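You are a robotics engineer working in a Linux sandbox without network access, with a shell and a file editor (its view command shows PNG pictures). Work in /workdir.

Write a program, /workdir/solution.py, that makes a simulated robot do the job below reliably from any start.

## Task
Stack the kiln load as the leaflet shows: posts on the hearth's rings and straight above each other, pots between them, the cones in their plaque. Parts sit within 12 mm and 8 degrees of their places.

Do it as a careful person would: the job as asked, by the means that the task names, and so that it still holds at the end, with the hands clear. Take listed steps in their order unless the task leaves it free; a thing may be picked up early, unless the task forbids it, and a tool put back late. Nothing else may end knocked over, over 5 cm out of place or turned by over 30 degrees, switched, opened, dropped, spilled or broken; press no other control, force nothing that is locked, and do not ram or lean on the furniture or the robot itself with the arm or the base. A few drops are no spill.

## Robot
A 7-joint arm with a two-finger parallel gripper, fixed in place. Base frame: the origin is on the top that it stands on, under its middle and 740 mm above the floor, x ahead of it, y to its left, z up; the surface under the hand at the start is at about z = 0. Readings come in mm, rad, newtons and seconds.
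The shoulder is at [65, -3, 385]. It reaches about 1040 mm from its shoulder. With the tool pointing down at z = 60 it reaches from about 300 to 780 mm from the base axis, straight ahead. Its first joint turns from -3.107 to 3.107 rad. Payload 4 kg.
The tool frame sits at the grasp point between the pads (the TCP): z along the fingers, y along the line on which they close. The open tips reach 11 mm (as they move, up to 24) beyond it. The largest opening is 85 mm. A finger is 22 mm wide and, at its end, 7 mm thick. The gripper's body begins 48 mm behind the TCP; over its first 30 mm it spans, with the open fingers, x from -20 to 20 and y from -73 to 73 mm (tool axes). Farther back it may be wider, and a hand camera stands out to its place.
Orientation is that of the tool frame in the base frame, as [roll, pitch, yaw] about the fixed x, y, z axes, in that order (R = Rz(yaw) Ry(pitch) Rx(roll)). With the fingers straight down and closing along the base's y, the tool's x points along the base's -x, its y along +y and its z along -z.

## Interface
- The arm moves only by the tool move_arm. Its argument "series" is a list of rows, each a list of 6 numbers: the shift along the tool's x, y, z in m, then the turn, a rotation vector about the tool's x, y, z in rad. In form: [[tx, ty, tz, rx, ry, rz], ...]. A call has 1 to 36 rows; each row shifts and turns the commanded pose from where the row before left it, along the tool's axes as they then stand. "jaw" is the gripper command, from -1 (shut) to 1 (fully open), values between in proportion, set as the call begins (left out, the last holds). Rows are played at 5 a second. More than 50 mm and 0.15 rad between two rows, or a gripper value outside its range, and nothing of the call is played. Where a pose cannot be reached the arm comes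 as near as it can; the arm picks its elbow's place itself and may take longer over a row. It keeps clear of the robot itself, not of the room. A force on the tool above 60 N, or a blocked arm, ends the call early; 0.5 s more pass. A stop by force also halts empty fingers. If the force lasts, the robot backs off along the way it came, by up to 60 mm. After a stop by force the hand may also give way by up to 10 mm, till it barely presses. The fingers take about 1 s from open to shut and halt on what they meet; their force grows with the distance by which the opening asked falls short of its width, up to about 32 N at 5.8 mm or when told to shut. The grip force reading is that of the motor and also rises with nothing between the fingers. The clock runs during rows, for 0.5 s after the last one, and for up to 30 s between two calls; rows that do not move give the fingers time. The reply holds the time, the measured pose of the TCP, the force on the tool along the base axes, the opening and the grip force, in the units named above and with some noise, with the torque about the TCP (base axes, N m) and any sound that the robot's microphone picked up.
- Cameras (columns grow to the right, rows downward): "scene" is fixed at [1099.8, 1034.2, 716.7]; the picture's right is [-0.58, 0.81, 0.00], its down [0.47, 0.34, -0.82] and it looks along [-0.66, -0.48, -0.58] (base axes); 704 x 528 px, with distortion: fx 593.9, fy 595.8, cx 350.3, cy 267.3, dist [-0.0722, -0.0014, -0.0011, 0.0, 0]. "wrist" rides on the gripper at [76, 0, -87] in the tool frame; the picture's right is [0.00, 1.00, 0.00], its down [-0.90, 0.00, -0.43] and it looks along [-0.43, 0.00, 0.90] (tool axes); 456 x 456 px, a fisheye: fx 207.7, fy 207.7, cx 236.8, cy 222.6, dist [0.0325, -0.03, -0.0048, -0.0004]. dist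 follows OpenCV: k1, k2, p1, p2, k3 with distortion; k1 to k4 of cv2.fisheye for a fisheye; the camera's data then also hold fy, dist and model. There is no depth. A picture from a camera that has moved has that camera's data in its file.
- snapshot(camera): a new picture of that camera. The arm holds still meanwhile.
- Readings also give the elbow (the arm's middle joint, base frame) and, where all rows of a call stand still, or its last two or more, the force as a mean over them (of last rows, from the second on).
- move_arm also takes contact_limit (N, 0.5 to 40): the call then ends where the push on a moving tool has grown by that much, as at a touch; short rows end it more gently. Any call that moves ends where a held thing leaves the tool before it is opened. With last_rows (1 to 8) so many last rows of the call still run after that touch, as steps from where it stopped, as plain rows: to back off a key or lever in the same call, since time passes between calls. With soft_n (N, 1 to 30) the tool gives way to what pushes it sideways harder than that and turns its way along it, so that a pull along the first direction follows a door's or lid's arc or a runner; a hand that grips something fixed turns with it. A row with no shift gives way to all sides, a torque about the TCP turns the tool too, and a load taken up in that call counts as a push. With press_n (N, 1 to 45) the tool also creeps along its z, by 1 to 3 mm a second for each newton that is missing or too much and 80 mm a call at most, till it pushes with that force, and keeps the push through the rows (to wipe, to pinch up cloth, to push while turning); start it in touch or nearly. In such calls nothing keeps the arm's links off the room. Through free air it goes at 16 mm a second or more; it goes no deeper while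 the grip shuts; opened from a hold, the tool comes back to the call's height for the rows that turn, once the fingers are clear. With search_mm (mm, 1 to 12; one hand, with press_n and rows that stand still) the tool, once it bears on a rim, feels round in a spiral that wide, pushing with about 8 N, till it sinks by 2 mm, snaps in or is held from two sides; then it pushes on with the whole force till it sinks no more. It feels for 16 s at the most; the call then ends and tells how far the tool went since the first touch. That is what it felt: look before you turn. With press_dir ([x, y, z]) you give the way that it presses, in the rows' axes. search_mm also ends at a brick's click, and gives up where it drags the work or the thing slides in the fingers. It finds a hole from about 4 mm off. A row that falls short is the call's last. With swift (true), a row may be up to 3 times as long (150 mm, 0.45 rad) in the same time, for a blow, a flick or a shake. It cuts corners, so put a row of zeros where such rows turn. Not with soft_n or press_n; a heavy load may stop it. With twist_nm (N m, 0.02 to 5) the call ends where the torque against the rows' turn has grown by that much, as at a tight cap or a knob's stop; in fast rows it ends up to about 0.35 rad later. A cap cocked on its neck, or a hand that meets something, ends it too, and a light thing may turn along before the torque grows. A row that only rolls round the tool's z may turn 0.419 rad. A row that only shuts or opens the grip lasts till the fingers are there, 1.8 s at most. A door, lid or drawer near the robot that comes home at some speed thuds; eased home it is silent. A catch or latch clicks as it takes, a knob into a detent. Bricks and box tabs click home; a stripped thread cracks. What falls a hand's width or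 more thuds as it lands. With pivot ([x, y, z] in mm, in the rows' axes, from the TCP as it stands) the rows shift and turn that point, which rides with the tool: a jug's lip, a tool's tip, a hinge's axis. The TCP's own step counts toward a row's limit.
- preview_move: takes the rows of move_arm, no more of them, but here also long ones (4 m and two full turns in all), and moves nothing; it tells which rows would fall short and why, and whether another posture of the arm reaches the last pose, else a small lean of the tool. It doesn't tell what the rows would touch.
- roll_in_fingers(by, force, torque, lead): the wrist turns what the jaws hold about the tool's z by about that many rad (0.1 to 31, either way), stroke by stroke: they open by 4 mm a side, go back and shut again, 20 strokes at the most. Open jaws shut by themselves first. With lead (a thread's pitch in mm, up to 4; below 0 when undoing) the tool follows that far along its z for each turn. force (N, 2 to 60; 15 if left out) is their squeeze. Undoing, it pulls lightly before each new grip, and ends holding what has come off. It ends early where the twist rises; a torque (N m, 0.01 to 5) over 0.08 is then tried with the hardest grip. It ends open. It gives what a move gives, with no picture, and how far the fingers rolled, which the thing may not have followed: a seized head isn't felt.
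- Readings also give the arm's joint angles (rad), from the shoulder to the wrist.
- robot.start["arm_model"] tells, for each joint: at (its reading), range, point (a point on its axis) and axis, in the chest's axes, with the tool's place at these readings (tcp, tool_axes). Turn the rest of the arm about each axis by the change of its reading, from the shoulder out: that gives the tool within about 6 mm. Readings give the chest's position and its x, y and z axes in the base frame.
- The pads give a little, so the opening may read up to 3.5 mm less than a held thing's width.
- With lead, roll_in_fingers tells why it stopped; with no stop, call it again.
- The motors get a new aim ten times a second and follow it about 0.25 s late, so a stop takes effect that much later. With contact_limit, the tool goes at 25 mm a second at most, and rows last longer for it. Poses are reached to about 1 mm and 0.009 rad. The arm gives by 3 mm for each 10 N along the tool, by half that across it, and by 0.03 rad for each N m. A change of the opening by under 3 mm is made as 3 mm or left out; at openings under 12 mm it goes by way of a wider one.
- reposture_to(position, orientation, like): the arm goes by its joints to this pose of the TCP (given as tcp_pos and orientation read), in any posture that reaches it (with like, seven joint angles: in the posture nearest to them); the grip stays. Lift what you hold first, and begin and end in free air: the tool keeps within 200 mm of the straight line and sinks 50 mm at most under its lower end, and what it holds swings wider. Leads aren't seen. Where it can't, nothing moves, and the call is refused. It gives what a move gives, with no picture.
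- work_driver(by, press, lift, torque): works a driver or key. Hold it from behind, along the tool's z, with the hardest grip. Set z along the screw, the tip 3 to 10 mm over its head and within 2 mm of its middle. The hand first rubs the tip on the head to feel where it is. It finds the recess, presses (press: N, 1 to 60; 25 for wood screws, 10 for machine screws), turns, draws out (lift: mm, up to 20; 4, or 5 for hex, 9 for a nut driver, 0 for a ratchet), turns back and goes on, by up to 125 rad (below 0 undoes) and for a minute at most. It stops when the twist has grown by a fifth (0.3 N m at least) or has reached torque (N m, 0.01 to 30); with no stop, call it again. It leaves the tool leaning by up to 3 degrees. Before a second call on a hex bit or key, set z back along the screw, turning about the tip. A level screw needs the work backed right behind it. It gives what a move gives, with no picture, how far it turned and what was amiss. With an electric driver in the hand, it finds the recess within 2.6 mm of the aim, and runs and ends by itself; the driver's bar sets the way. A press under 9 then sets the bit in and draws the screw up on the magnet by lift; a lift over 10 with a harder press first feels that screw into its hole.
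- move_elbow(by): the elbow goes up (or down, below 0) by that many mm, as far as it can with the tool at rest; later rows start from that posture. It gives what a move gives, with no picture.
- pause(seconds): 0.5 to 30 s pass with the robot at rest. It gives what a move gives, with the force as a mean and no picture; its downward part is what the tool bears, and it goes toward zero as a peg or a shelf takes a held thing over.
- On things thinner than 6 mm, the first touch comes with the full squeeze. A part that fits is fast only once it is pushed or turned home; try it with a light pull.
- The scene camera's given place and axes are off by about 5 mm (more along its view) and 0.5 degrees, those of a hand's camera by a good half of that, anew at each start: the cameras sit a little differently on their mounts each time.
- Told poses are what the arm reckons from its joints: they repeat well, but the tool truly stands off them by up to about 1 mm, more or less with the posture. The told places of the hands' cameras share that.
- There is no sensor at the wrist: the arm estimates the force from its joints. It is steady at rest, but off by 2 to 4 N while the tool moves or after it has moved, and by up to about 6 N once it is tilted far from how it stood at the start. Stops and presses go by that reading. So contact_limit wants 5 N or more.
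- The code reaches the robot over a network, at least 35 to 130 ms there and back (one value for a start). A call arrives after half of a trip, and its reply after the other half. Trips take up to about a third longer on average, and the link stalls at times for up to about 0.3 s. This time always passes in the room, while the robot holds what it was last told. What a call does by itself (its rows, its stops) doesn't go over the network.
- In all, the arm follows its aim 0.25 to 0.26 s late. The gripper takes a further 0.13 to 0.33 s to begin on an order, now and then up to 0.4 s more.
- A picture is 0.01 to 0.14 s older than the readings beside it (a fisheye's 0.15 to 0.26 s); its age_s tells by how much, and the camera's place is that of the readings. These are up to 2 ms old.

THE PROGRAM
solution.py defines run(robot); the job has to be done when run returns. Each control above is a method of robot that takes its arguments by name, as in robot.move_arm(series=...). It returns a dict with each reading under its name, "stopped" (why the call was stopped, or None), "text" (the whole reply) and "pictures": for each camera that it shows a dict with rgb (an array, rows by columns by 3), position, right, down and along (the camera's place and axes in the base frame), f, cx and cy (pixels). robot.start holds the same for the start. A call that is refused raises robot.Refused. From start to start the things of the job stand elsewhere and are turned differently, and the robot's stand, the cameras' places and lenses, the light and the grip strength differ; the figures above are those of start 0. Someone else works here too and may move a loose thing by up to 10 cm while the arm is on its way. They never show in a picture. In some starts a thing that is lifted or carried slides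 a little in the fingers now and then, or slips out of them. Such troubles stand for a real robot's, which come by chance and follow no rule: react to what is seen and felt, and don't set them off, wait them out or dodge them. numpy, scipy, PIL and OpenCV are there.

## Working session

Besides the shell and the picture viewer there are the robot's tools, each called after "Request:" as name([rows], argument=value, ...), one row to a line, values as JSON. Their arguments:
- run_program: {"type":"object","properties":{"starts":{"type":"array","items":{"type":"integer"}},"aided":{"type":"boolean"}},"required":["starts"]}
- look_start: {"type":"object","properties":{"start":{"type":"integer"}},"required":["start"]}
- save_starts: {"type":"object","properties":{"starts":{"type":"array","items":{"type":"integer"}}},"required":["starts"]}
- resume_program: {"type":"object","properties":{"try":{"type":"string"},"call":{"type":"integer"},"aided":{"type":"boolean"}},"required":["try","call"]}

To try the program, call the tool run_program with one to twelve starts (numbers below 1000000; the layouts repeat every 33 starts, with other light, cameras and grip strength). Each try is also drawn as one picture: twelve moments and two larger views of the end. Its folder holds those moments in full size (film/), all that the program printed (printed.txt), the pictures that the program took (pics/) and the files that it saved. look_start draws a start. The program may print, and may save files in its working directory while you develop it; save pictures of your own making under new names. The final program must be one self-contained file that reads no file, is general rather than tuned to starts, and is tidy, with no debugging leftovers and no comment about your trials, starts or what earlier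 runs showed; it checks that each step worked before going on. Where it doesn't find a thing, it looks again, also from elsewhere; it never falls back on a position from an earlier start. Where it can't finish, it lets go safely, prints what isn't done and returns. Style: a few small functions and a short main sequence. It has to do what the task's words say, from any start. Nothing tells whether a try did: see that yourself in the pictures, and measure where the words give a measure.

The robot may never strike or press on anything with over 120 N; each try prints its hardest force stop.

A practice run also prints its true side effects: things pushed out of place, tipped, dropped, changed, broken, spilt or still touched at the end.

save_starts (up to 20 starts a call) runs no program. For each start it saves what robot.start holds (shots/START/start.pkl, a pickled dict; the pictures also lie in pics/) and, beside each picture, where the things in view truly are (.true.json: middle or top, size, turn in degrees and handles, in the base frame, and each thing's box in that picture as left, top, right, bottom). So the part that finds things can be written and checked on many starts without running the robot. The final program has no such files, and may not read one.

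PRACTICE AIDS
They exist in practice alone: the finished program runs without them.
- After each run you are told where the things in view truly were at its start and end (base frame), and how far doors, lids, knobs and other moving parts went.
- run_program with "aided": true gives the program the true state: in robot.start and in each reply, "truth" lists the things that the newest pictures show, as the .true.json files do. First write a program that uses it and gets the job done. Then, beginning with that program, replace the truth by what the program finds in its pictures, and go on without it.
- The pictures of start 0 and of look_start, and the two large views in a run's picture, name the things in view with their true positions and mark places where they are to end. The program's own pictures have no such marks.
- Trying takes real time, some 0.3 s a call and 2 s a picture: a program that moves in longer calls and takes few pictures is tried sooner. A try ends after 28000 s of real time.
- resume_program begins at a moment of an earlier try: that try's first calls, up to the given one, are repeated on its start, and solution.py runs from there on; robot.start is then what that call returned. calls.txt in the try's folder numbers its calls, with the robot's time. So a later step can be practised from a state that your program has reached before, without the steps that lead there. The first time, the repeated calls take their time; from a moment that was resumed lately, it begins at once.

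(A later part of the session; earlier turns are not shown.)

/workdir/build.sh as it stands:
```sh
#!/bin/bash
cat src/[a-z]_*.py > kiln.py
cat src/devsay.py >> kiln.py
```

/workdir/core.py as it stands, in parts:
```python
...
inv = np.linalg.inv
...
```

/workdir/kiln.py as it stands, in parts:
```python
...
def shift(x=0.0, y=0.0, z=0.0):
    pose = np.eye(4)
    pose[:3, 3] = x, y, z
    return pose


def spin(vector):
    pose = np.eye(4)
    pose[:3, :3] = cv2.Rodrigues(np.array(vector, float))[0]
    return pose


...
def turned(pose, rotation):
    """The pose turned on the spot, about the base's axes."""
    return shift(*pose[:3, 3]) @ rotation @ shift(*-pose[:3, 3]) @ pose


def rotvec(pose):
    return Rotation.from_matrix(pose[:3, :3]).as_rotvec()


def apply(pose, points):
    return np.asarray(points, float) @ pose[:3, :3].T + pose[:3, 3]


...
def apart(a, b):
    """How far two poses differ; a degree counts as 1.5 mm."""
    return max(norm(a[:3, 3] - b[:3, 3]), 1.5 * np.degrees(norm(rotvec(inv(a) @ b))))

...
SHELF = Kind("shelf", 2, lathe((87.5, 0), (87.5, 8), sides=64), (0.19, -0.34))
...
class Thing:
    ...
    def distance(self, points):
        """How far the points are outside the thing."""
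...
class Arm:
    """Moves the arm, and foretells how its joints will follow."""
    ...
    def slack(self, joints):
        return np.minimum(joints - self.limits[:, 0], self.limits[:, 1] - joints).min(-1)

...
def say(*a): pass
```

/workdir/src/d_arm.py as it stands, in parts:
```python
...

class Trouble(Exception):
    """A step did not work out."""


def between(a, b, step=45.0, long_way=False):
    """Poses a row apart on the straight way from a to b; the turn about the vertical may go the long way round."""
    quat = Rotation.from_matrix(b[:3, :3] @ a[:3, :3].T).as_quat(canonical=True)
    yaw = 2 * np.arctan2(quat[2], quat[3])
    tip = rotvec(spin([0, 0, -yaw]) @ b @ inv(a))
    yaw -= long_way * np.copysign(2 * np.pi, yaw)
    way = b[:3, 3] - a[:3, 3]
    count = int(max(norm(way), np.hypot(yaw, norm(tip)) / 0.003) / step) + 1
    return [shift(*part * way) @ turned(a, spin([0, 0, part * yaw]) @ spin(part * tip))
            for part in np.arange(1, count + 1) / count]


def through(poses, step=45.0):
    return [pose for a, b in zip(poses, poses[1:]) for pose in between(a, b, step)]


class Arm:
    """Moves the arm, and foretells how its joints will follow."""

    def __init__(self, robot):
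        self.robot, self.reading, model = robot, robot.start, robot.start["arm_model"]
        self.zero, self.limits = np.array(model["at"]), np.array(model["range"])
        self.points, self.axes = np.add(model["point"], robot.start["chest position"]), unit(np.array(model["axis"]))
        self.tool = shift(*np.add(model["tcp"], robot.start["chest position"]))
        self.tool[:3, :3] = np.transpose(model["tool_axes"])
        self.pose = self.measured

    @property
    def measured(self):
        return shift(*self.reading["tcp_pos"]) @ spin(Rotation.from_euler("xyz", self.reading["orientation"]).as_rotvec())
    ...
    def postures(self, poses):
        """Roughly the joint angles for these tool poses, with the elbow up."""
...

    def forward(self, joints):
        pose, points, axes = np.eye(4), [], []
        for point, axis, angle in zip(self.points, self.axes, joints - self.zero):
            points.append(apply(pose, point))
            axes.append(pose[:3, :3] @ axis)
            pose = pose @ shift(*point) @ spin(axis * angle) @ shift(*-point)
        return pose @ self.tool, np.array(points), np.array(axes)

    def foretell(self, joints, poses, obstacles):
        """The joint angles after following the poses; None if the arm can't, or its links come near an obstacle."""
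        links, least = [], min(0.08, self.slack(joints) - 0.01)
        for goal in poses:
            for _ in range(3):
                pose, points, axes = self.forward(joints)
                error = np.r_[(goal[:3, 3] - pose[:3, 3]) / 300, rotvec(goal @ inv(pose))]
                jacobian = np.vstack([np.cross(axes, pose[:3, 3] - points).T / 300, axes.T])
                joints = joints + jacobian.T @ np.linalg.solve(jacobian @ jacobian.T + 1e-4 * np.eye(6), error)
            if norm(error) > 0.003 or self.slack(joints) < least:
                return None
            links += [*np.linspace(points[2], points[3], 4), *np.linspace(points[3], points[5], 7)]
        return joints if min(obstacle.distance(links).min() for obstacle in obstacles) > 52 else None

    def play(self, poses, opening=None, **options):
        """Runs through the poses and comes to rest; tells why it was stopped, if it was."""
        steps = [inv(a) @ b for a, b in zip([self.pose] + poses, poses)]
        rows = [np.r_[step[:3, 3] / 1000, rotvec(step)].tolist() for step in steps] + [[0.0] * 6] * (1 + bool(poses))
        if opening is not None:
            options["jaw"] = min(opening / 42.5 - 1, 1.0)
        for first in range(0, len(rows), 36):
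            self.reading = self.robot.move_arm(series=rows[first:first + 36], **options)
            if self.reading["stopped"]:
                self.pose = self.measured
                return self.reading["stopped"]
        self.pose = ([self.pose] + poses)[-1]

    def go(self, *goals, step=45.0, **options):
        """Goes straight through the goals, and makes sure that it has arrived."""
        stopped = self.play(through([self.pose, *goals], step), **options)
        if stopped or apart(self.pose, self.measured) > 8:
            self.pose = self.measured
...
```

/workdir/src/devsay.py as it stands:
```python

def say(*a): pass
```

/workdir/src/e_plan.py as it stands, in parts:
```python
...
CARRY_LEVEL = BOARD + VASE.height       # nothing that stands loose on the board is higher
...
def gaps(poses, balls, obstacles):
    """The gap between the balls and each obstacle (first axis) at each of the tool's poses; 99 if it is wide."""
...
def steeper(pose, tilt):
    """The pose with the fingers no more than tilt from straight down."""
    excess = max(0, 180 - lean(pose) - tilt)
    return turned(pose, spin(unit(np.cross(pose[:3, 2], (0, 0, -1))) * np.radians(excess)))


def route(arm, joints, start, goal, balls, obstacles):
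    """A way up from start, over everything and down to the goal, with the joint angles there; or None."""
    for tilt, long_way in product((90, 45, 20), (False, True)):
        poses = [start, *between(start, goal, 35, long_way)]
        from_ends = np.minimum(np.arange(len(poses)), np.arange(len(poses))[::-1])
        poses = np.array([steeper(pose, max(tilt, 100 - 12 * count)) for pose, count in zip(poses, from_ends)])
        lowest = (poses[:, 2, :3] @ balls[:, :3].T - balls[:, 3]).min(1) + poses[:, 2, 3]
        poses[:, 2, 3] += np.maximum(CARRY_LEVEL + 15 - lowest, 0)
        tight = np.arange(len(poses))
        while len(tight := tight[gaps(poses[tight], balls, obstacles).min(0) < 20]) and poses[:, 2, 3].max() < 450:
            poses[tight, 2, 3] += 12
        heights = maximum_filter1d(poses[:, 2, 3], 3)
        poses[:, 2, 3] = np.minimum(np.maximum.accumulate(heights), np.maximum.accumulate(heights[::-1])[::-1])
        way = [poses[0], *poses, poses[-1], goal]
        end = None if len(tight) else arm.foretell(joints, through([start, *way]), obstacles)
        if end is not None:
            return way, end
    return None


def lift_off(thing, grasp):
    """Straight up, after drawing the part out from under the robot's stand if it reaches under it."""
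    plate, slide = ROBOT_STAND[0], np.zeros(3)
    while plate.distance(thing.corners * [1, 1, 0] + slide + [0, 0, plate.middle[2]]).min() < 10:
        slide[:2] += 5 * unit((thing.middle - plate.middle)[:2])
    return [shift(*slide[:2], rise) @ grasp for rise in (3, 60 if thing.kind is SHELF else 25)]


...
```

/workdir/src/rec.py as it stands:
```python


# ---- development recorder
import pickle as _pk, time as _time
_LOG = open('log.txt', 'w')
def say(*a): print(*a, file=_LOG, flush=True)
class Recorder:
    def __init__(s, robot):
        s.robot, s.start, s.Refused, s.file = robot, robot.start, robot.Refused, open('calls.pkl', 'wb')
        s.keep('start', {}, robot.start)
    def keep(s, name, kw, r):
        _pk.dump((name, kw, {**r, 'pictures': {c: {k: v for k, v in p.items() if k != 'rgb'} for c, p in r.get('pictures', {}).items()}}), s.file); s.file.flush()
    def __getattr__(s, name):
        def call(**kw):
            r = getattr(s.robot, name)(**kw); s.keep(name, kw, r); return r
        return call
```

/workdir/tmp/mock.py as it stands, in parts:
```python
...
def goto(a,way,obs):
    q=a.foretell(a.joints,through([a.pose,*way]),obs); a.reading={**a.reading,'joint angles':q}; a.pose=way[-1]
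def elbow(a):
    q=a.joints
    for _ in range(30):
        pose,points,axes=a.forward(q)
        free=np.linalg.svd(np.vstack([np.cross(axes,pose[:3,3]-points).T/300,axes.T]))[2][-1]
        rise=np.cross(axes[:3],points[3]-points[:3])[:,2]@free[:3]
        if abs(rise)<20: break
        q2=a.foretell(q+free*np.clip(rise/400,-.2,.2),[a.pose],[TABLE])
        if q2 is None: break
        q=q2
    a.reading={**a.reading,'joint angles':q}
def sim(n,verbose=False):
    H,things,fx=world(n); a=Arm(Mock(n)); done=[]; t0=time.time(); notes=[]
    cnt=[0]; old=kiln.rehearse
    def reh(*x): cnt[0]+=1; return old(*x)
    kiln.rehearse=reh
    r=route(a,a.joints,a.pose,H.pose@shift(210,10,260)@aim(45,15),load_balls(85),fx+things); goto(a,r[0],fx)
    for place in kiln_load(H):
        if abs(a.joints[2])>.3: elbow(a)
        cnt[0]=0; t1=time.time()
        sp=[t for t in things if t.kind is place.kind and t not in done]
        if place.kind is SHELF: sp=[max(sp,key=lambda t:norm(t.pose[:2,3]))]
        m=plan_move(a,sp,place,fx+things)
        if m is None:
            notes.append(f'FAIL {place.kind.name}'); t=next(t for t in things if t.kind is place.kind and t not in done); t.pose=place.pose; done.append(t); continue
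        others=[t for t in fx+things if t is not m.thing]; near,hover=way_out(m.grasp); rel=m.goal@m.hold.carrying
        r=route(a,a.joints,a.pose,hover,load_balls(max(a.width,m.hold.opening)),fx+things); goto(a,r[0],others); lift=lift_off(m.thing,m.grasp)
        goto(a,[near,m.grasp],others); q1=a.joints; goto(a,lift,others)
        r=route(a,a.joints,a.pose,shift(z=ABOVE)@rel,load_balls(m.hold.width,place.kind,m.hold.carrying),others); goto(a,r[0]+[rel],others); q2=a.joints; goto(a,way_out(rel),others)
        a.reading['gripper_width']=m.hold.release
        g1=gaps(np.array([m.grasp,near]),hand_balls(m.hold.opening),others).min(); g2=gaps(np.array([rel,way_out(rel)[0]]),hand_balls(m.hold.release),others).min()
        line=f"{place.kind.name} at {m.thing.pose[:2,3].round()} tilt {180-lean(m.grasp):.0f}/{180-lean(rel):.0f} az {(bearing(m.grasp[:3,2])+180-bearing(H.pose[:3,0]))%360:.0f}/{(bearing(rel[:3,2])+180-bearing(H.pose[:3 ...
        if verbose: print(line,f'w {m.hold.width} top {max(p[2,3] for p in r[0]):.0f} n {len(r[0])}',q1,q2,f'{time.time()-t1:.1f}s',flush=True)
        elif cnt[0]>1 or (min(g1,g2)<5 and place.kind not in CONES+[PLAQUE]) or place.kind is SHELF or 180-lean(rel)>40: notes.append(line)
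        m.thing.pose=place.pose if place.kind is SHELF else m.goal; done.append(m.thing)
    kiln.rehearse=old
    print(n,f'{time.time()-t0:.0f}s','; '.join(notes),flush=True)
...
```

```bash
cd /workdir && pkill -f mock.py; python3 - <<'E'
s=open('src/e_plan.py').read()
a=s.index('def route('); b=s.index('def lift_off(')
s=s[:a]+'''def clear_over(poses, balls, obstacles):
    """The poses raised, in one hump, till the balls pass over everything; None if they can't."""
    poses, tight = np.array(poses), np.arange(len(poses))
    lowest = (poses[:, 2, :3] @ balls[:, :3].T - balls[:, 3]).min(1)
    poses[:, 2, 3] = np.maximum(poses[:, 2, 3], CARRY_LEVEL + 15 - lowest)
    while len(tight := tight[gaps(poses[tight], balls, obstacles).min(0) < 20]):
        poses[tight, 2, 3] += 12
        if poses[:, 2, 3].max() > 480:
            return None
    heights = maximum_filter1d(poses[:, 2, 3], 3)
    poses[:, 2, 3] = np.minimum(np.maximum.accumulate(heights), np.maximum.accumulate(heights[::-1])[::-1])
    return [poses[0], *poses, poses[-1]]


def route(arm, joints, start, goal, balls, obstacles):
    """A way up from start, over everything and down to the goal, with the joint angles there; or None.

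    The tool turns on the way as it would if the joints went straight to the goal's posture."""
    posture = arm.postures(goal[None])[0]
    count = int(max(apart(start, goal) / 35, np.abs(posture - joints).max() / 0.12)) + 2
    swing = np.array([start, *(arm.forward(each)[0] for each in np.linspace(joints, posture, count)[1:-1]), goal])
    straight = swing.copy()
    straight[:, :3, 3] = np.linspace(start[:3, 3], goal[:3, 3], count)
    from_ends = np.minimum(np.arange(count), np.arange(count)[::-1])
    for k, (tilt, poses) in enumerate(product((90, 45, 20), (straight, swing))):
        way = clear_over([steeper(pose, max(tilt, 95 - 12 * n)) for pose, n in zip(poses, from_ends)], balls, obstacles)
        end = way and arm.foretell(joints, through([start, *way, goal]), obstacles)
        if end is not None and abs(end[4] - posture[4]) < 1.6:
            if k: say('route', k)  # DEV
            return [*way, goal], end
    return None


'''+s[b:]
open('src/e_plan.py','w').write(s)
s=open('src/d_arm.py').read()
a=s.index('def between('); b=s.index('class Arm')
s=s[:a]+'''def through(poses, step=45.0):
    """Poses a row apart on straight lines through the given ones, without the first."""
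    found = []
    for a, b in zip(poses, poses[1:]):
        way, about = b[:3, 3] - a[:3, 3], rotvec(b @ inv(a))
        count = int(max(norm(way), norm(about) / 0.003) / step) + 1
        found += [shift(*part * way) @ turned(a, spin(part * about)) for part in np.arange(1, count + 1) / count]
    return found


'''+s[b:]
open('src/d_arm.py','w').write(s)
s=open('tmp/mock.py').read()
s=s.replace("    cnt=[0];","    rk=[]; kiln.say=lambda *x: rk.append(x[1]) if x[0]=='route' else 0\n    cnt=[0];").replace("""tries {cnt[0]}\"""","""tries {cnt[0]} r{rk[-2:]}\"""").replace("cnt[0]=0;","cnt[0]=0; rk.clear();")
open('tmp/mock.py','w').write(s)
E
./build.sh; export OMP_NUM_THREADS=1; (timeout 300 python3 tmp/mock.py 0 > tmp/o1.txt 2>&1 &  timeout 300 python3 tmp/mock.py 4 > tmp/o2.txt 2>&1; wait); cat tmp/o1.txt tmp/o2.txt
```

```text
tall post at [598. 400.] tilt 0/0 az 150/150 gap 16/31 tries 1 r[] w 26 top 143 n 11 [ 0.74  1.23  0.28  0.86 -0.3   1.08  0.55] [ 0.86  0.87  0.26  1.62 -0.31  0.69  0.59] 0.8s
tall post at [598. 325.] tilt 0/0 az 150/165 gap 31/31 tries 1 r[] w 26 top 143 n 9 [ 0.66  1.13  0.27  1.11 -0.3   0.94  0.69] [ 0.87  1.06  0.23  1.14 -0.24  0.97  0.69] 0.5s
tall post at [598. 475.] tilt 15/15 az 240/240 gap 15/29 tries 1 r[] w 26 top 190 n 11 [ 0.76  1.17  0.2   1.04 -0.41  0.73  0.62] [ 0.97  0.82  0.12  1.8  -0.45  0.29  0.56] 0.3s
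cup at [668. 368.] tilt 15/15 az 195/210 gap 22/16 tries 1 r[] w 48 top 178 n 11 [ 0.79  1.2   0.49  1.09 -0.56  0.71  0.  ] [ 1.15  0.94  0.4   1.6  -0.53  0.44  0.04] 0.7s
cup at [745. 252.] tilt 15/15 az 255/300 gap 15/20 tries 1 r[] w 48 top 178 n 15 [ 0.22  1.33 -0.11  0.73 -0.15  0.96  1.15] [ 0.46  0.91 -0.32  1.7  -0.01  0.52  1.44] 0.5s
cup at [663. 489.] tilt 15/15 az 225/225 gap 22/21 tries 1 r[] w 48 top 166 n 13 [ 0.74  1.34  0.27  0.67 -0.36  0.9   0.26] [ 0.78  0.88  0.13  1.7  -0.39  0.32  0.44] 0.3s
shelf at [800. 380.] tilt 55/86 az 195/189 gap 12/3 tries 21 r[] w 8 top 290 n 25 [ 0.32  1.31 -0.49  1.54 -0.58 -0.83 -0.85] [ 1.48  1.42 -0.09  1.97  1.79  1.65  1.35] 8.0s
short post at [302. 400.] tilt 0/0 az 225/210 gap 15/15 tries 1 r[] w 26 top 186 n 10 [ 0.79  0.96 -0.36  1.78  0.61  0.52  0.8 ] [ 0.44  0.83 -0.45  1.58  0.45  0.84  1.03] 1.3s
short post at [302. 475.] tilt 0/0 az 225/210 gap 15/15 tries 1 r[] w 26 top 182 n 11 [ 0.96  1.01 -0.23  1.53  0.33  0.64  1.  ] [ 0.66  1.   -0.23  1.1   0.23  1.07  1.19] 0.9s
short post at [302. 325.] tilt 15/15 az 120/90 gap 14/13 tries 1 r[] w 26 top 181 n 10 [ 1.08  0.91 -0.03  1.87  0.47  0.56  0.57] [ 0.98  0.98 -0.03  1.16  0.17  1.23  0.49] 0.5s
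dish at [210. 486.] tilt 0/0 az 150/120 gap 12/11 tries 1 r[] w 49 top 210 n 12 [ 1.28  0.97  0.02  1.63 -0.03  0.54 -0.19] [ 0.93  0.94  0.15  1.24 -0.14  0.97 -0.24] 1.1s
dish at [ 82. 601.] tilt 0/0 az 165/180 gap 12/11 tries 1 r[] w 49 top 206 n 16 [ 1.52  1.11 -0.02  1.24  0.02  0.79 -0.24] [ 0.74  0.78 -0.13  1.61  0.14  0.75  0.63] 0.9s
dish at [208. 313.] tilt 0/0 az 225/180 gap 12/11 tries 1 r[] w 49 top 213 n 13 [ 1.08  0.85 -0.07  2.19  0.47  0.11  0.77] [ 0.64  0.9  -0.13  1.35  0.12  0.91  0.77] 0.6s
shelf at [100. 380.] tilt 55/86 az 336/180 gap 12/2 tries 11 r[2, 2] w 8 top 293 n 22 [ 0.31  1.25 -0.44  1.85 -0.53  0.75  1.09] [ 1.37  1.31 -0.27  1.87  1.7   1.77  1.58] 5.8s
vase at [610. 591.] tilt 30/30 az 270/240 gap 41/46 tries 1 r[1, 1] w 25 top 262 n 15 [ 0.58  1.37 -0.29  0.64 -0.18  0.85  1.07] [ 0.39  0.57 -0.26  1.89 -0.36  0.24  0.8 ] 0.7s
vase at [706. 574.] tilt 30/30 az 225/285 gap 46/34 tries 1 r[] w 25 top 303 n 18 [ 0.75  1.36  0.16  0.61 -0.28  0.66  0.2 ] [ 0.17  0.65 -0.5   1.81 -0.36  0.61  1.56] 0.3s
plaque at [299. 581.] tilt 0/0 az 167/90 gap 6/5 tries 1 r[] w 34 top 219 n 14 [ 1.22  1.17  0.1   1.1  -0.12  0.88  0.24] [ 1.06  0.88  0.42  1.25 -0.37  1.08 -0.6 ] 0.2s
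yellow cone at [ 68. 543.] tilt 0/0 az 141/150 gap 11/2 tries 1 r[] w 17.5 top 237 n 18 [ 1.59  1.01  0.06  1.51 -0.09  0.63 -0.6 ] [ 0.8   0.9  -0.    1.1   0.    1.14  0.25] 0.3s
orange cone at [185. 551.] tilt 0/0 az 102/90 gap 11/2 tries 1 r[] w 17.5 top 258 n 14 [ 1.44  1.05  0.16  1.4  -0.22  0.71 -0.97] [ 0.97  0.85  0.24  1.22 -0.2   1.09 -0.72] 0.3s
purple cone at [120. 540.] tilt 0/0 az 89/90 gap 11/2 tries 1 r[] w 17.5 top 258 n 14 [ 1.57  1.02  0.19  1.49 -0.26  0.66 -1.27] [ 1.01  0.8   0.21  1.33 -0.18  1.03 -0.77] 0.2s
0 24s 
tall post at [604. 366.] tilt 0/0 az 150/150 gap 17/31 tries 1 r[] w 26 top 143 n 12 [ 0.7   1.19  0.27  0.96 -0.3   1.03  0.61] [ 0.68  0.79  0.22  1.84 -0.3   0.55  0.78] 1.0s
tall post at [591. 242.] tilt 0/0 az 150/165 gap 20/31 tries 1 r[] w 26 top 143 n 8 [ 0.55  1.04  0.25  1.33 -0.3   0.8   0.83] [ 0.75  0.94  0.2   1.44 -0.23  0.79  0.84] 0.6s
tall post at [608. 289.] tilt 0/0 az 135/150 gap 16/31 tries 1 r[] w 26 top 191 n 11 [ 0.63  1.12  0.32  1.16 -0.37  0.92  0.53] [ 0.94  0.81  0.24  1.78 -0.32  0.59  0.54] 0.4s
cup at [663. 225.] tilt 0/0 az 90/105 gap 18/19 tries 1 r[] w 48 top 178 n 12 [ 0.56  1.21  0.51  1.03 -0.56  1.02 -0.05] [ 0.99  0.94  0.44  1.58 -0.53  0.75 -0.05] 0.9s
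cup at [663. 307.] tilt 0/0 az 90/45 gap 18/19 tries 1 r[] w 48 top 166 n 14 [ 0.58  1.27  0.33  0.82 -0.35  1.1  -0.31] [ 0.95  0.82  0.41  1.9  -0.6   0.55 -0.91] 0.6s
cup at [663. 389.] tilt 15/15 az 270/240 gap 22/20 tries 1 r[] w 48 top 166 n 13 [ 0.59  1.29  0.37  0.82 -0.7   1.03 -1.72] [ 0.65  0.83  0.27  1.88 -1.02  0.39 -1.64] 0.4s
shelf at [800. 280.] tilt 62/86 az 180/177 gap 12/6 tries 17 r[] w 8 top 259 n 29 [ 0.87  1.3   0.37  1.64 -0.7  -0.69 -1.72] [ 1.5   1.44 -0.08  2.02  1.57  1.59  1.26] 6.4s
short post at [302. 375.] tilt 0/0 az 225/195 gap 15/15 tries 1 r[] w 26 top 182 n 11 [ 0.82  0.92 -0.26  1.85  0.51  0.44  0.91] [ 0.35  0.7  -0.28  1.8   0.29  0.68  1.03] 0.8s
short post at [302. 300.] tilt 15/15 az 120/90 gap 13/13 tries 1 r[] w 26 top 181 n 11 [ 1.01  0.9  -0.08  1.94  0.6   0.52  0.46] [ 0.69  0.97 -0.11  1.17  0.3   1.2   0.67] 0.6s
short post at [302. 225.] tilt 30/30 az 120/105 gap 13/12 tries 1 r[] w 26 top 180 n 10 [ 1.15  0.96 -0.    2.01  0.75  0.64  0.23] [ 0.99  0.94 -0.08  1.39  0.45  1.25  0.55] 0.3s
dish at [378. 487.] tilt 0/0 az 135/120 gap 12/11 tries 1 r[] w 49 top 174 n 10 [ 0.99  1.08 -0.01  1.33  0.01  0.74 -0.21] [ 0.76  0.8   0.04  1.55 -0.04  0.79 -0.18] 0.6s
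dish at [237. 307.] tilt 15/15 az 30/330 gap 11/10 tries 1 r[] w 49 top 194 n 10 [ 0.92  0.92 -0.05  1.92 -0.14  0.54 -0.3 ] [ 0.62  0.75  0.17  1.75 -0.45  0.85 -0.67] 0.5s
dish at [228. 194.] tilt 15/15 az 30/45 gap 11/10 tries 1 r[] w 49 top 212 n 13 [ 0.74  0.88 -0.04  2.23 -0.11  0.3  -0.14] [ 0.59  0.95 -0.01  1.26  0.06  1.19  0.17] 0.3s
shelf at [100. 280.] tilt 55/86 az 147/177 gap 12/4 tries 16 r[2, 2] w 8 top 224 n 14 [ 1.71  1.35 -0.58  1.49  0.86  1.6   1.41] [ 1.43  1.32 -0.17  2.11  1.59  1.68  1.29] 5.4s
vase at [635. 497.] tilt 15/15 az 255/240 gap 48/47 tries 1 r[1, 1] w 25 top 263 n 14 [ 0.57  1.3  -0.25  0.69  0.09  0.96  0.65] [ 0.28  0.55 -0.27  1.79  0.    0.6   0.55] 1.0s
vase at [806. 423.] tilt 30/30 az 210/300 gap 46/30 tries 1 r[] w 25 top 323 n 23 [ 0.52  1.34  0.02  0.66 -0.03  0.62  0.03] [-0.19  0.74 -0.76  1.79 -0.06  0.82  1.7 ] 0.5s
plaque at [287. 465.] tilt 0/0 az 270/270 gap 6/5 tries 1 r[] w 34 top 219 n 12 [ 0.99  1.01 -0.22  1.59  0.34  0.58  1.76] [ 0.53  0.75 -0.32  1.53  0.27  0.9   2.2 ] 0.2s
yellow cone at [ 46. 434.] tilt 0/0 az 318/270 gap 11/2 tries 1 r[] w 17.5 top 237 n 18 [ 1.43  0.91 -0.26  1.89  0.53  0.41  1.9 ] [ 0.54  0.77 -0.25  1.4   0.21  0.99  2.31] 0.3s
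orange cone at [175. 440.] tilt 0/0 az 269/270 gap 11/2 tries 1 r[] w 17.5 top 258 n 14 [ 1.22  0.92 -0.14  1.82  0.27  0.43  1.57] [ 0.56  0.72 -0.27  1.51  0.22  0.93  2.24] 0.3s
purple cone at [119. 440.] tilt 0/0 az 265/270 gap 11/2 tries 1 r[] w 17.5 top 258 n 14 [ 1.34  0.91 -0.14  1.85  0.28  0.4   1.38] [ 0.58  0.68 -0.3   1.61  0.24  0.89  2.16] 0.3s
4 22s 
```

```bash
cd /workdir && cat > tmp/t7.py <<'E'
import sys; sys.path.insert(0,'tmp')
from mock import *
import kiln
def foretell(self, joints, poses, obstacles):
    links, least = [], min(0.08, self.slack(joints) - 0.01); q0=joints
    for n,goal in enumerate(poses):
        for _ in range(3):
            pose, points, axes = self.forward(joints)
            error = np.r_[(goal[:3, 3] - pose[:3, 3]) / 300, rotvec(goal @ inv(pose))]
            jacobian = np.vstack([np.cross(axes, pose[:3, 3] - points).T / 300, axes.T])
            joints = joints + jacobian.T @ np.linalg.solve(jacobian @ jacobian.T + 1e-4 * np.eye(6), error)
        if norm(error) > 0.003 or self.slack(joints) < least:
            if V: print('     fail at',n,len(poses),goal[:3,3].round(),goal[:3,2],joints,round(norm(error),4))
            return None
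        links += [*np.linspace(points[2], points[3], 4), *np.linspace(points[3], points[5], 7)]
    g=min(obstacle.distance(links).min() for obstacle in obstacles)
    if V: print('     ok',len(poses),q0,joints,'canon',self.postures(goal[None])[0],round(g))
    return joints if g > 52 else None
V=0; kiln.Arm.foretell=foretell
old=kiln.rehearse; N=[0]
def reh(a,m,s):
    global V
    V=m.thing.kind is SHELF and N[0] in (0,8)
    if m.thing.kind is SHELF: N[0]+=1
    if V: print('opt',m.grasp[:3,3].round(),'z',m.grasp[:3,2],'x',m.grasp[:3,0])
    r=old(a,m,s); V=0
    if r: N[0]=0
    return r
kiln.rehearse=reh
sim(int(sys.argv[1]))
E
python3 tmp/t7.py 0
```

```text
opt [724. 409.  58.] z [ 0.82 -0.32 -0.47] x [ 0.36  0.93 -0.  ]
     ok 19 [ 0.83  0.71  0.21  1.71 -0.35  0.49  0.39] [ 1.29  1.49  0.93  0.99  0.24  0.7  -0.17] canon [ 0.94  1.34  0.    0.97  1.35  1.06 -0.62] 133
     ok 6 [ 1.29  1.49  0.93  0.99  0.24  0.7  -0.17] [ 1.21  1.51  0.93  0.93  0.24  0.69 -0.14] canon [ 0.89  1.37  0.    0.91  1.36  1.03 -0.57] 115
     ok 21 [ 1.21  1.51  0.93  0.93  0.24  0.69 -0.14] [ 2.44  1.93  1.12  2.03  0.38  0.18 -0.93] canon [ 1.56  1.38  0.    2.    1.75  1.54 -1.81] -22
     ok 22 [ 1.21  1.51  0.93  0.93  0.24  0.69 -0.14] [ 2.44  1.94  1.13  2.03  0.29  0.18 -0.84] canon [ 1.56  1.38  0.    2.    1.75  1.54 -1.81] -27
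     ok 24 [ 1.21  1.51  0.93  0.93  0.24  0.69 -0.14] [ 2.45  1.95  1.14  2.03  0.18  0.17 -0.73] canon [ 1.56  1.38  0.    2.    1.75  1.54 -1.81] -23
     ok 25 [ 1.21  1.51  0.93  0.93  0.24  0.69 -0.14] [ 2.45  1.96  1.15  2.03  0.12  0.17 -0.67] canon [ 1.56  1.38  0.    2.    1.75  1.54 -1.81] -23
     ok 28 [ 1.21  1.51  0.93  0.93  0.24  0.69 -0.14] [ 2.45  1.95  1.14  2.03  0.2   0.17 -0.75] canon [ 1.56  1.38  0.    2.    1.75  1.54 -1.81] -23
     ok 29 [ 1.21  1.51  0.93  0.93  0.24  0.69 -0.14] [ 2.45  1.95  1.14  2.03  0.16  0.17 -0.72] canon [ 1.56  1.38  0.    2.    1.75  1.54 -1.81] -23
opt [726. 413.  58.] z [ 0.75 -0.33 -0.57] x [ 0.41  0.91 -0.  ]
     ok 17 [ 0.83  0.71  0.21  1.71 -0.35  0.49  0.39] [ 1.19  1.43  0.83  0.87  0.18  0.82 -0.05] canon [ 0.92  1.33  0.    0.85  1.15  1.06 -0.43] 133
     ok 6 [ 1.19  1.43  0.83  0.87  0.18  0.82 -0.05] [ 1.13  1.46  0.83  0.81  0.18  0.82 -0.02] canon [ 0.87  1.37  0.    0.79  1.15  1.04 -0.38] 146
     ok 22 [ 1.13  1.46  0.83  0.81  0.18  0.82 -0.02] [ 2.43  1.92  1.11  2.03  0.42  0.18 -0.97] canon [ 1.56  1.38  0.    2.    1.75  1.54 -1.81] -22
     ok 22 [ 1.13  1.46  0.83  0.81  0.18  0.82 -0.02] [ 2.44  1.93  1.13  2.03  0.33  0.18 -0.87] canon [ 1.56  1.38  0.    2.    1.75  1.54 -1.81] -27
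     ok 25 [ 1.13  1.46  0.83  0.81  0.18  0.82 -0.02] [ 2.45  1.95  1.14  2.03  0.2   0.17 -0.75] canon [ 1.56  1.38  0.    2.    1.75  1.54 -1.81] -23
     ok 25 [ 1.13  1.46  0.83  0.81  0.18  0.82 -0.02] [ 2.45  1.96  1.15  2.03  0.12  0.17 -0.68] canon [ 1.56  1.38  0.    2.    1.75  1.54 -1.81] -22
     ok 29 [ 1.13  1.46  0.83  0.81  0.18  0.82 -0.02] [ 2.45  1.95  1.14  2.03  0.21  0.17 -0.76] canon [ 1.56  1.38  0.    2.    1.75  1.54 -1.81] -23
     ok 29 [ 1.13  1.46  0.83  0.81  0.18  0.82 -0.02] [ 2.45  1.96  1.15  2.03  0.13  0.17 -0.69] canon [ 1.56  1.38  0.    2.    1.75  1.54 -1.81] -22
opt [ 22. 359.  58.] z [ 0.85  0.23 -0.47] x [ 0.26 -0.97  0.  ]
     ok 36 [ 0.63  0.78 -0.14  1.27  0.11  1.1   0.79] [ 2.13  1.19 -0.47  1.83  1.14  1.55  1.52] canon [ 2.45  1.1  -0.    1.84  0.88  1.2   1.74] -12
     ok 36 [ 0.63  0.78 -0.14  1.27  0.11  1.1   0.79] [ 2.14  1.18 -0.45  1.83  1.13  1.53  1.53] canon [ 2.45  1.1  -0.    1.84  0.88  1.2   1.74] -14
     ok 36 [ 0.63  0.78 -0.14  1.27  0.11  1.1   0.79] [ 2.13  1.19 -0.47  1.83  1.14  1.55  1.52] canon [ 2.45  1.1  -0.    1.84  0.88  1.2   1.74] -12
     ok 36 [ 0.63  0.78 -0.14  1.27  0.11  1.1   0.79] [ 2.14  1.18 -0.45  1.83  1.13  1.53  1.53] canon [ 2.45  1.1  -0.    1.84  0.88  1.2   1.74] -14
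     ok 38 [ 0.63  0.78 -0.14  1.27  0.11  1.1   0.79] [ 2.14  1.18 -0.46  1.83  1.13  1.53  1.53] canon [ 2.45  1.1  -0.    1.84  0.88  1.2   1.74] -13
     ok 38 [ 0.63  0.78 -0.14  1.27  0.11  1.1   0.79] [ 2.15  1.17 -0.44  1.83  1.12  1.51  1.54] canon [ 2.45  1.1  -0.    1.84  0.88  1.2   1.74] -15
opt [ 19. 372.  58.] z [ 0.88  0.09 -0.47] x [ 0.1  -0.99  0.  ]
     ok 34 [ 0.63  0.78 -0.14  1.27  0.11  1.1   0.79] [ 2.07  1.21 -0.47  1.66  1.06  1.62  1.61] canon [ 2.37  1.13 -0.    1.67  0.78  1.31  1.84] -2
     ok 34 [ 0.63  0.78 -0.14  1.27  0.11  1.1   0.79] [ 2.08  1.21 -0.45  1.66  1.05  1.6   1.62] canon [ 2.37  1.13 -0.    1.67  0.78  1.31  1.84] -5
     ok 34 [ 0.63  0.78 -0.14  1.27  0.11  1.1   0.79] [ 2.07  1.21 -0.47  1.66  1.06  1.62  1.61] canon [ 2.37  1.13 -0.    1.67  0.78  1.31  1.84] -2
     ok 34 [ 0.63  0.78 -0.14  1.27  0.11  1.1   0.79] [ 2.08  1.21 -0.45  1.66  1.05  1.6   1.62] canon [ 2.37  1.13 -0.    1.67  0.78  1.31  1.84] -5
     ok 36 [ 0.63  0.78 -0.14  1.27  0.11  1.1   0.79] [ 2.08  1.21 -0.46  1.66  1.05  1.61  1.61] canon [ 2.37  1.13 -0.    1.67  0.78  1.31  1.84] -4
     ok 36 [ 0.63  0.78 -0.14  1.27  0.11  1.1   0.79] [ 2.09  1.2  -0.44  1.66  1.04  1.59  1.62] canon [ 2.37  1.13 -0.    1.67  0.78  1.31  1.84] -6
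0 26s shelf at [800. 380.] tilt 55/86 az 195/189 gap 12/3 tries 21 r[]; shelf at [100. 380.] tilt 55/86 az 336/180 gap 12/2 tries 11 r[2, 2]
```

```bash
cd /workdir && python3 - <<'E'
s=open('src/d_arm.py').read()
a=s.index('    def forward('); b=s.index('    def play(')
s=s[:a]+'''    def forward(self, joints):
        """The tool's pose, a point on each joint's axis, and how the tool moves with each joint."""
        pose, points, axes = np.eye(4), [], []
        for point, axis, angle in zip(self.points, self.axes, joints - self.zero):
            points.append(apply(pose, point))
            axes.append(pose[:3, :3] @ axis)
            pose = pose @ shift(*point) @ spin(axis * angle) @ shift(*-point)
        pose = pose @ self.tool
        return pose, np.array(points), np.c_[np.cross(axes, pose[:3, 3] - points) / 300, axes].T

    def foretell(self, joints, poses, obstacles):
        """The joint angles after following the poses; None if the arm can't, or its links come near an obstacle."""
        links, least = [], min(0.08, self.slack(joints) - 0.01)
        for goal in poses:
            for _ in range(3):
                pose, points, jacobian = self.forward(joints)
                error = np.r_[(goal[:3, 3] - pose[:3, 3]) / 300, rotvec(goal @ inv(pose))]
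                joints = joints + jacobian.T @ np.linalg.solve(jacobian @ jacobian.T + 1e-4 * np.eye(6), error)
            if norm(error) > 0.003 or self.slack(joints) < least:
                return None
            links += [*np.linspace(points[2], points[3], 4), *np.linspace(points[3], points[5], 7)]
        return joints if min(obstacle.distance(links).min() for obstacle in obstacles) > 52 else None

    def with_elbow_up(self, joints):
        """The joint angles after raise_elbow."""
        for _ in range(60 if abs(joints[2]) > SAG else 0):
            _, points, jacobian = self.forward(joints)
            free = np.linalg.svd(jacobian)[2][-1]
            rise = np.cross(jacobian[3:, :3].T, points[3] - points[:3])[:, 2] @ free[:3]
            if abs(rise) < 20 or self.slack(joints + 0.05 * np.sign(rise) * free) < 0.15:
                break
            joints = joints + 0.05 * np.sign(rise) * free
        return joints

    def raise_elbow(self):
        if abs(self.joints[2]) > SAG:
            self.reading = self.robot.move_elbow(by=300)

'''+s[b:]
s=s.replace('''        self.pose = self.measured

    @property
    def measured''','''        self.limits[0, 1] = 1.8     # beyond this the upper arm meets the pole on its stand
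        self.pose = self.measured

    @property
    def measured''')
s=s.replace('''class Trouble''','''SAG = 0.35      # the third joint's angle from which the elbow counts as sunk


class Trouble''')
open('src/d_arm.py','w').write(s)
s=open('src/e_plan.py').read()
s=s.replace('''        if end is not None and abs(end[4] - posture[4]) < 1.6:
            if k: say('route', k)  # DEV
            return [*way, goal], end
''','''        if end is not None and abs((end := arm.with_elbow_up(end))[4] - posture[4]) < 1.6:
            if k: say('route', k)  # DEV
            return [*way, goal], end
''')
open('src/e_plan.py','w').write(s)
s=open('tmp/mock.py').read()
a=s.index('def elbow('); b=s.index('def sim(')
s=s[:a]+'''def elbow(a): a.reading={**a.reading,'joint angles':a.with_elbow_up(a.joints)}
'''+s[b:]
s=s.replace("        if abs(a.joints[2])>.3: elbow(a)\n","").replace("goto(a,r[0],others); lift","goto(a,r[0],others); elbow(a); lift").replace("goto(a,r[0]+[rel],others);","goto(a,r[0],others); elbow(a); goto(a,[rel],others);").replace("goto(a,r[0],fx)","goto(a,r[0],fx); elbow(a)")
open('tmp/mock.py','w').write(s)
E
./build.sh; export OMP_NUM_THREADS=1; (timeout 560 python3 tmp/mock.py 0 2 3 4 5 6 7 8 9 10 11 12 13 14 15 16 > tmp/o1.txt 2>&1 &  timeout 560 python3 tmp/mock.py 17 18 19 20 21 22 23 24 25 26 27 28 29 30 31 32 34 > tmp/o2.txt 2>&1; wait); cat tmp/o1.txt tmp/o2.txt
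```

```text
0 14s shelf at [800. 380.] tilt 62/86 az 174/195 gap 12/3 tries 5 r[3, 2]; shelf at [100. 380.] tilt 62/86 az 336/198 gap 12/1 tries 2 r[2, 2]
2 14s shelf at [800. 380.] tilt 62/86 az 174/195 gap 12/3 tries 7 r[3, 2]; dish at [183. 283.] tilt 12/45 az 25/315 gap 9/8 tries 2 r[]; shelf at [100. 380.] tilt 62/86 az 333/177 gap 12/4 tries 1 r[2, 2]
3 18s FAIL shelf; shelf at [  0. 380.] tilt 55/86 az 21/315 gap 12/1 tries 3 r[]; vase at [725. 561.] tilt 45/45 az 255/315 gap 45/22 tries 1 r[]; FAIL yellow cone
4 17s shelf at [800. 280.] tilt 62/86 az 165/177 gap 12/6 tries 3 r[]; shelf at [100. 280.] tilt 55/86 az 21/177 gap 12/4 tries 8 r[1, 1]
5 14s shelf at [800. 380.] tilt 62/86 az 174/195 gap 12/3 tries 4 r[2]; dish at [167. 281.] tilt 21/45 az 167/315 gap 5/8 tries 1 r[]; shelf at [100. 380.] tilt 62/86 az 333/177 gap 12/4 tries 1 r[2, 2]; vase at [681. 595.] tilt 30/30 az 225/285 gap 46/34 tries 2 r[]
6 13s shelf at [800. 380.] tilt 62/86 az 174/195 gap 12/3 tries 5 r[2]; shelf at [100. 380.] tilt 62/86 az 333/177 gap 12/4 tries 1 r[2, 2]; vase at [823. 599.] tilt 60/60 az 225/300 gap 44/16 tries 1 r[]
7 14s shelf at [800. 380.] tilt 62/86 az 174/198 gap 12/3 tries 4 r[2, 2]; shelf at [100. 380.] tilt 55/86 az 348/198 gap 12/1 tries 1 r[2, 2]
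8 15s shelf at [800. 380.] tilt 62/86 az 174/195 gap 12/3 tries 6 r[2, 2]; shelf at [100. 380.] tilt 62/86 az 333/177 gap 12/4 tries 1 r[2, 2]
9 18s shelf at [800. 380.] tilt 62/86 az 186/195 gap 12/3 tries 18 r[3, 2]; shelf at [100. 380.] tilt 62/86 az 333/177 gap 12/4 tries 1 r[2, 2]
10 15s shelf at [800. 380.] tilt 62/86 az 249/195 gap 13/3 tries 1 r[3, 3]; shelf at [100. 380.] tilt 62/86 az 333/177 gap 12/4 tries 1 r[2, 2]
11 19s shelf at [800. 380.] tilt 62/86 az 186/195 gap 12/3 tries 18 r[2, 3]; shelf at [100. 380.] tilt 62/86 az 333/177 gap 12/4 tries 1 r[2, 2]; vase at [693. 595.] tilt 45/45 az 255/285 gap 45/45 tries 1 r[1, 1]; vase at [818. 525.] tilt 45/45 az 210/300 gap 45/22 tries 1 r[]
12 25s shelf at [800. 380.] tilt 62/86 az 186/195 gap 12/3 tries 19 r[3, 1]; shelf at [100. 380.] tilt 62/86 az 333/177 gap 12/4 tries 1 r[2, 2]; FAIL vase
13 12s FAIL shelf; FAIL shelf; vase at [756. 609.] tilt 45/45 az 225/315 gap 45/22 tries 1 r[]
14 10s FAIL shelf; dish at [142. 281.] tilt 22/45 az 18/315 gap 6/8 tries 1 r[]; FAIL shelf; vase at [748. 560.] tilt 45/45 az 240/315 gap 45/22 tries 1 r[]
15 16s shelf at [ 764. -367.] tilt 62/86 az 165/180 gap 12/4 tries 1 r[]; shelf at [269. 127.] tilt 62/86 az 342/177 gap 12/4 tries 1 r[2, 2]; vase at [ 897. -232.] tilt 45/45 az 180/135 gap 45/45 tries 1 r[]
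16 17s shelf at [800. 380.] tilt 62/86 az 174/195 gap 12/3 tries 5 r[2]; dish at [181. 284.] tilt 11/45 az 339/315 gap 10/8 tries 1 r[]; shelf at [100. 380.] tilt 62/86 az 333/177 gap 12/4 tries 1 r[2, 2]
17 20s shelf at [800. 380.] tilt 55/86 az 183/195 gap 12/3 tries 18 r[2, 1]; shelf at [100. 380.] tilt 62/86 az 333/177 gap 12/4 tries 8 r[2, 2]; vase at [721. 597.] tilt 45/45 az 240/300 gap 45/22 tries 1 r[]
18 17s shelf at [800. 380.] tilt 55/86 az 186/195 gap 12/3 tries 18 r[2, 2]; shelf at [100. 380.] tilt 62/86 az 333/177 gap 12/4 tries 1 r[2, 2]; vase at [838. 565.] tilt 75/75 az 225/300 gap 18/12 tries 13 r[]
19 15s shelf at [800. 380.] tilt 62/86 az 174/195 gap 12/3 tries 5 r[3, 2]; shelf at [100. 380.] tilt 62/86 az 333/177 gap 12/4 tries 1 r[2, 2]; vase at [738. 567.] tilt 45/45 az 225/300 gap 45/22 tries 1 r[]
20 15s shelf at [800. 380.] tilt 62/86 az 174/180 gap 12/4 tries 4 r[2]; shelf at [100. 380.] tilt 62/86 az 333/177 gap 12/4 tries 11 r[2, 2]; vase at [712. 612.] tilt 45/45 az 240/300 gap 45/22 tries 1 r[]
21 13s shelf at [800. 380.] tilt 62/86 az 174/180 gap 12/4 tries 4 r[]; shelf at [100. 380.] tilt 62/86 az 333/177 gap 12/4 tries 1 r[2, 2]; vase at [824. 514.] tilt 45/45 az 210/300 gap 45/22 tries 1 r[]
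22 15s shelf at [800. 380.] tilt 62/86 az 174/195 gap 12/3 tries 8 r[2]; shelf at [100. 380.] tilt 62/86 az 333/177 gap 12/4 tries 1 r[2, 2]; vase at [751. 583.] tilt 45/45 az 225/300 gap 45/22 tries 1 r[]
23 15s cup at [776. 514.] tilt 30/30 az 210/210 gap 2/14 tries 1 r[1, 1]; shelf at [800. 380.] tilt 62/86 az 255/195 gap 13/3 tries 3 r[5, 5]; shelf at [100. 380.] tilt 62/86 az 333/177 gap 12/4 tries 1 r[2, 2]; vase at [774. 585.] tilt 45/45 az 225/300 gap 45/22 tries 1 r[]
24 12s shelf at [800. 380.] tilt 62/86 az 174/195 gap 12/3 tries 2 r[2]; shelf at [100. 380.] tilt 62/86 az 333/177 gap 12/4 tries 1 r[2, 2]; vase at [735. 591.] tilt 45/45 az 240/285 gap 45/45 tries 1 r[1, 1]; vase at [830. 585.] tilt 60/60 az 225/300 gap 44/16 tries 1 r[]
25 14s shelf at [800. 380.] tilt 62/86 az 174/180 gap 12/4 tries 6 r[2]; shelf at [100. 380.] tilt 62/86 az 333/177 gap 12/4 tries 1 r[2, 2]; vase at [813. 575.] tilt 60/60 az 225/300 gap 44/16 tries 1 r[]
26 16s shelf at [800. 380.] tilt 62/86 az 174/189 gap 12/3 tries 4 r[]; shelf at [100. 380.] tilt 55/86 az 348/198 gap 12/1 tries 1 r[2, 2]; FAIL vase
27 14s FAIL shelf; FAIL shelf; vase at [723. 595.] tilt 45/45 az 225/315 gap 45/22 tries 1 r[]
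28 19s shelf at [800. 380.] tilt 62/86 az 249/195 gap 13/3 tries 1 r[3, 3]; shelf at [100. 380.] tilt 62/86 az 333/177 gap 12/4 tries 3 r[2, 2]
29 18s shelf at [800. 280.] tilt 62/86 az 165/177 gap 12/6 tries 3 r[]; shelf at [100. 280.] tilt 55/86 az 24/177 gap 12/4 tries 10 r[1, 1]; vase at [838. 450.] tilt 45/45 az 225/300 gap 45/22 tries 1 r[]
30 11s shelf at [800. 380.] tilt 62/86 az 174/195 gap 12/3 tries 4 r[3, 2]; dish at [185. 283.] tilt 12/45 az 29/315 gap 10/8 tries 1 r[]; shelf at [100. 380.] tilt 62/86 az 333/177 gap 12/4 tries 1 r[2, 2]; vase at [751. 597.] tilt 45/45 az 225/285 gap 45/45 tries 1 r[]; vase at [825. 540.] tilt 60/60 az 225/300 gap 27/16 tries 1 r[]
31 16s FAIL shelf; FAIL shelf; vase at [757. 547.] tilt 45/45 az 225/315 gap 45/22 tries 1 r[]; FAIL yellow cone
32 17s shelf at [800. 280.] tilt 62/86 az 165/177 gap 12/6 tries 4 r[]; shelf at [100. 280.] tilt 55/86 az 348/177 gap 12/4 tries 2 r[2, 2]; vase at [825. 440.] tilt 45/45 az 180/135 gap 45/45 tries 1 r[]
34 16s shelf at [800. 380.] tilt 62/86 az 255/195 gap 13/3 tries 1 r[1, 1]; shelf at [100. 380.] tilt 62/86 az 333/177 gap 12/4 tries 1 r[2, 2]; vase at [718. 603.] tilt 45/45 az 240/300 gap 45/22 tries 1 r[]
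```

```bash
cd /workdir && ./build.sh && cat kiln.py src/rec.py - > solution.py <<'E'

def run(robot):
    import time
    robot=Recorder(robot); a=Arm(robot); np.set_printoptions(precision=3,suppress=True)
    def rep(q):
        q=np.array(q); p=a.forward(q)[0]; q0=a.joints; t0=a.reading['clock']
        try: a.reading=robot.reposture_to(position=p[:3,3].tolist(),orientation=Rotation.from_matrix(p[:3,:3]).as_euler('xyz').tolist(),like=q.tolist())
        except robot.Refused as e: say('refused',e); return
        say('goal',p[:3,3],'dq',np.abs(q-q0).max().round(2),'dt',round(a.reading['clock']-t0,2),'miss',a.joints-q,(inv(p)@a.measured)[:3,3],rotvec(inv(p)@a.measured),a.reading['stopped'],a.reading['text'][-200:] if t0==0 else '')
        a.pose=p
        a.play([]); say('   after still row',(inv(p)@a.measured)[:3,3],rotvec(inv(p)@a.measured))
    rep([0.6,0.8,0,1.0,0,1.3,0.3])
    rep([0.6,0.8,0.1,1.0,0,1.3,0.3])
    rep([0.8,0.9,0,1.2,2.0,0.8,1.9])
    rep([1.6,1.0,-0.3,1.7,1.6,1.6,1.5])
    rep([1.74,1.2,-0.2,1.7,1.6,1.6,1.5])
    rep([0.8,0.9,0,1.5,-1.7,1.2,1.5])
    rep([0.8,0.9,0,1.0,0,-0.4,0])
    rep([1.2,0.5,0,1.7,0,0.9,-2.5])
E
```

```text
(no output)
```

Request:
run_program(starts=[0])

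```text
start 0: the program ran to its end; ended at 48 s after 16 calls; force stops 0; side effects: none; picture: runs/011_start0/film.png
truly, at the start (base frame, mm): tall kiln post middle [598.0, 325.0, 42.0], turned -180.0 degrees; sake cup middle [745.0, 252.0, 23.0], turned -97.0 degrees; tall kiln post middle [598.0, 400.0, 42.0], turned -180.0 degrees; sake cup middle [668.0, 368.0, 35.0], turned -172.0 degrees; tall kiln post middle [598.0, 475.0, 42.0], turned -180.0 degrees; sake cup middle [663.0, 489.0, 35.0], turned -180.0 degrees; round kiln shelf middle [800.0, 380.0, 56.0], turned -180.0 degrees; short kiln post middle [302.0, 325.0, 32.0], turned 180.0 degrees; sauce dish middle [208.0, 313.0, 26.0], turned -96.0 degrees; short kiln post middle [302.0, 400.0, 32.0], turned 180.0 degrees; sauce dish middle [210.0, 486.0, 26.0], turned -26.0 degrees; short kiln post middle [302.0, 475.0, 32.0], turned -180.0 degrees; sauce dish middle [82.0, 601.0, 26.0], turned 149.0 degrees; round kiln shelf middle [100.0, 380.0, 56.0], turned -180.0 degrees; bud vase middle [706.0, 574.0, 43.0], turned -104.0 degrees; bud vase middle [610.0, 591.0, 43.0], turned 169.0 degrees
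truly, at the end (base frame, mm): tall kiln post middle [598.0, 325.0, 42.0], turned -180.0 degrees; sake cup middle [745.0, 252.0, 23.0], turned -97.0 degrees; tall kiln post middle [598.0, 400.0, 42.0], turned -180.0 degrees; sake cup middle [668.0, 368.0, 35.0], turned -172.0 degrees; tall kiln post middle [598.0, 475.0, 42.0], turned -180.0 degrees; sake cup middle [663.0, 489.0, 35.0], turned -180.0 degrees; round kiln shelf middle [800.0, 380.0, 56.0], turned -180.0 degrees; short kiln post middle [302.0, 325.0, 32.0], turned 180.0 degrees; sauce dish middle [208.0, 313.0, 26.0], turned -96.0 degrees; short kiln post middle [302.0, 400.0, 32.0], turned 180.0 degrees; sauce dish middle [210.0, 486.0, 26.0], turned -26.0 degrees; short kiln post middle [302.0, 475.0, 32.0], turned -180.0 degrees; sauce dish middle [82.0, 601.0, 26.0], turned 149.0 degrees; round kiln shelf middle [100.0, 380.0, 56.0], turned -180.0 degrees; bud vase middle [706.0, 574.0, 43.0], turned -104.0 degrees; bud vase middle [610.0, 591.0, 43.0], turned 169.0 degrees
```

```bash
cd /workdir && cat runs/011*/log.txt; cat runs/011*/calls.txt; ls runs/011*/film
```

```text
goal [571.726 351.74  297.323] dq 1.78 dt 5.9 miss [ 0.009  0.001  0.023 -0.003 -0.017  0.004  0.007] [-0.414  0.673  0.115] [-0.    -0.003  0.003] None rce: 0.1
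joint angles: [0.609, 0.801, 0.023, 0.997, -0.017, 1.304, 0.307]
elbow: [311.0, 169.1, 676.9]
chest position: [0.1, 0.1, 384.8]
chest axes: [[1.0, 0.0, 0.0], [0.0, 1.0, 0.0], [0.0, 0.0, 1.0]]
   after still row [-0.08   0.285  0.024] [-0.    -0.003  0.003]
goal [599.012 310.412 298.158] dq 0.08 dt 1.0 miss [-0.015  0.001 -0.032 -0.003  0.023  0.002 -0.016] [ 0.407  0.187 -0.319] [0.003 0.    0.002] None 
   after still row [0.049 0.068 0.065] [0.001 0.    0.002]
goal [785.114 457.97  458.323] dq 1.98 dt 6.5 miss [ 0.02  -0.001  0.04   0.001 -0.017 -0.02  -0.01 ] [-0.162  0.403 -0.263] [-0.003 -0.001 -0.   ] None 
   after still row [ 0.236 -0.112 -0.134] [-0.001  0.     0.002]
goal [249.704 538.291 277.569] dq 0.82 dt 3.1 miss [ 0.014 -0.003  0.024  0.002 -0.01  -0.019 -0.006] [ 0.305  0.381 -0.019] [-0.001 -0.001  0.004] None 
   after still row [ 0.298  0.409 -0.115] [0.    0.    0.005]
goal [215.657 526.639 193.69 ] dq 0.2 dt 1.3 miss [ 0.007  0.001  0.01  -0.002 -0.005 -0.005 -0.003] [-0.114 -0.19   0.025] [0.004 0.    0.002] None 
   after still row [-0.196 -0.047 -0.029] [0.002 0.    0.004]
goal [303.841 662.99  357.265] dq 3.3 dt 10.2 miss [-0.029  0.002 -0.051 -0.001  0.021 -0.032  0.008] [0.027 0.055 0.215] [-0.001  0.002 -0.003] None 
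   after still row [-0.035  0.131  0.234] [-0.001  0.002 -0.003]
goal [711.128 672.335 566.619] dq 1.68 dt 6.0 miss [-0.009  0.001 -0.024 -0.002 -0.01   0.004  0.03 ] [-0.106 -0.564 -0.186] [-0.    -0.003  0.   ] None 
   after still row [-0.505 -0.281 -0.218] [-0.001 -0.003  0.   ]
goal [228.732 437.481 259.877] dq 2.53 dt 8.0 miss [ 0.013  0.001  0.023 -0.004 -0.019  0.004  0.016] [-0.069 -0.613 -0.306] [-0.003 -0.002  0.004] None 
   after still row [-0.09  -0.512 -0.107] [-0.004 -0.002  0.002]
1 5.9 s reposture_to
2 6.7 s move_arm
3 7.7 s reposture_to
4 8.5 s move_arm
5 15.0 s reposture_to
6 15.8 s move_arm
7 18.9 s reposture_to
8 19.7 s move_arm
9 21.0 s reposture_to
10 21.8 s move_arm
11 32.0 s reposture_to
12 32.8 s move_arm
13 38.8 s reposture_to
14 39.6 s move_arm
15 47.6 s reposture_to
16 48.4 s move_arm
00_0s.png
01_6s.png
02_6s.png
03_15s.png
04_21s.png
05_21s.png
06_32s.png
07_32s.png
08_39s.png
09_48s.png
10_48s.png
11_48s.png
```

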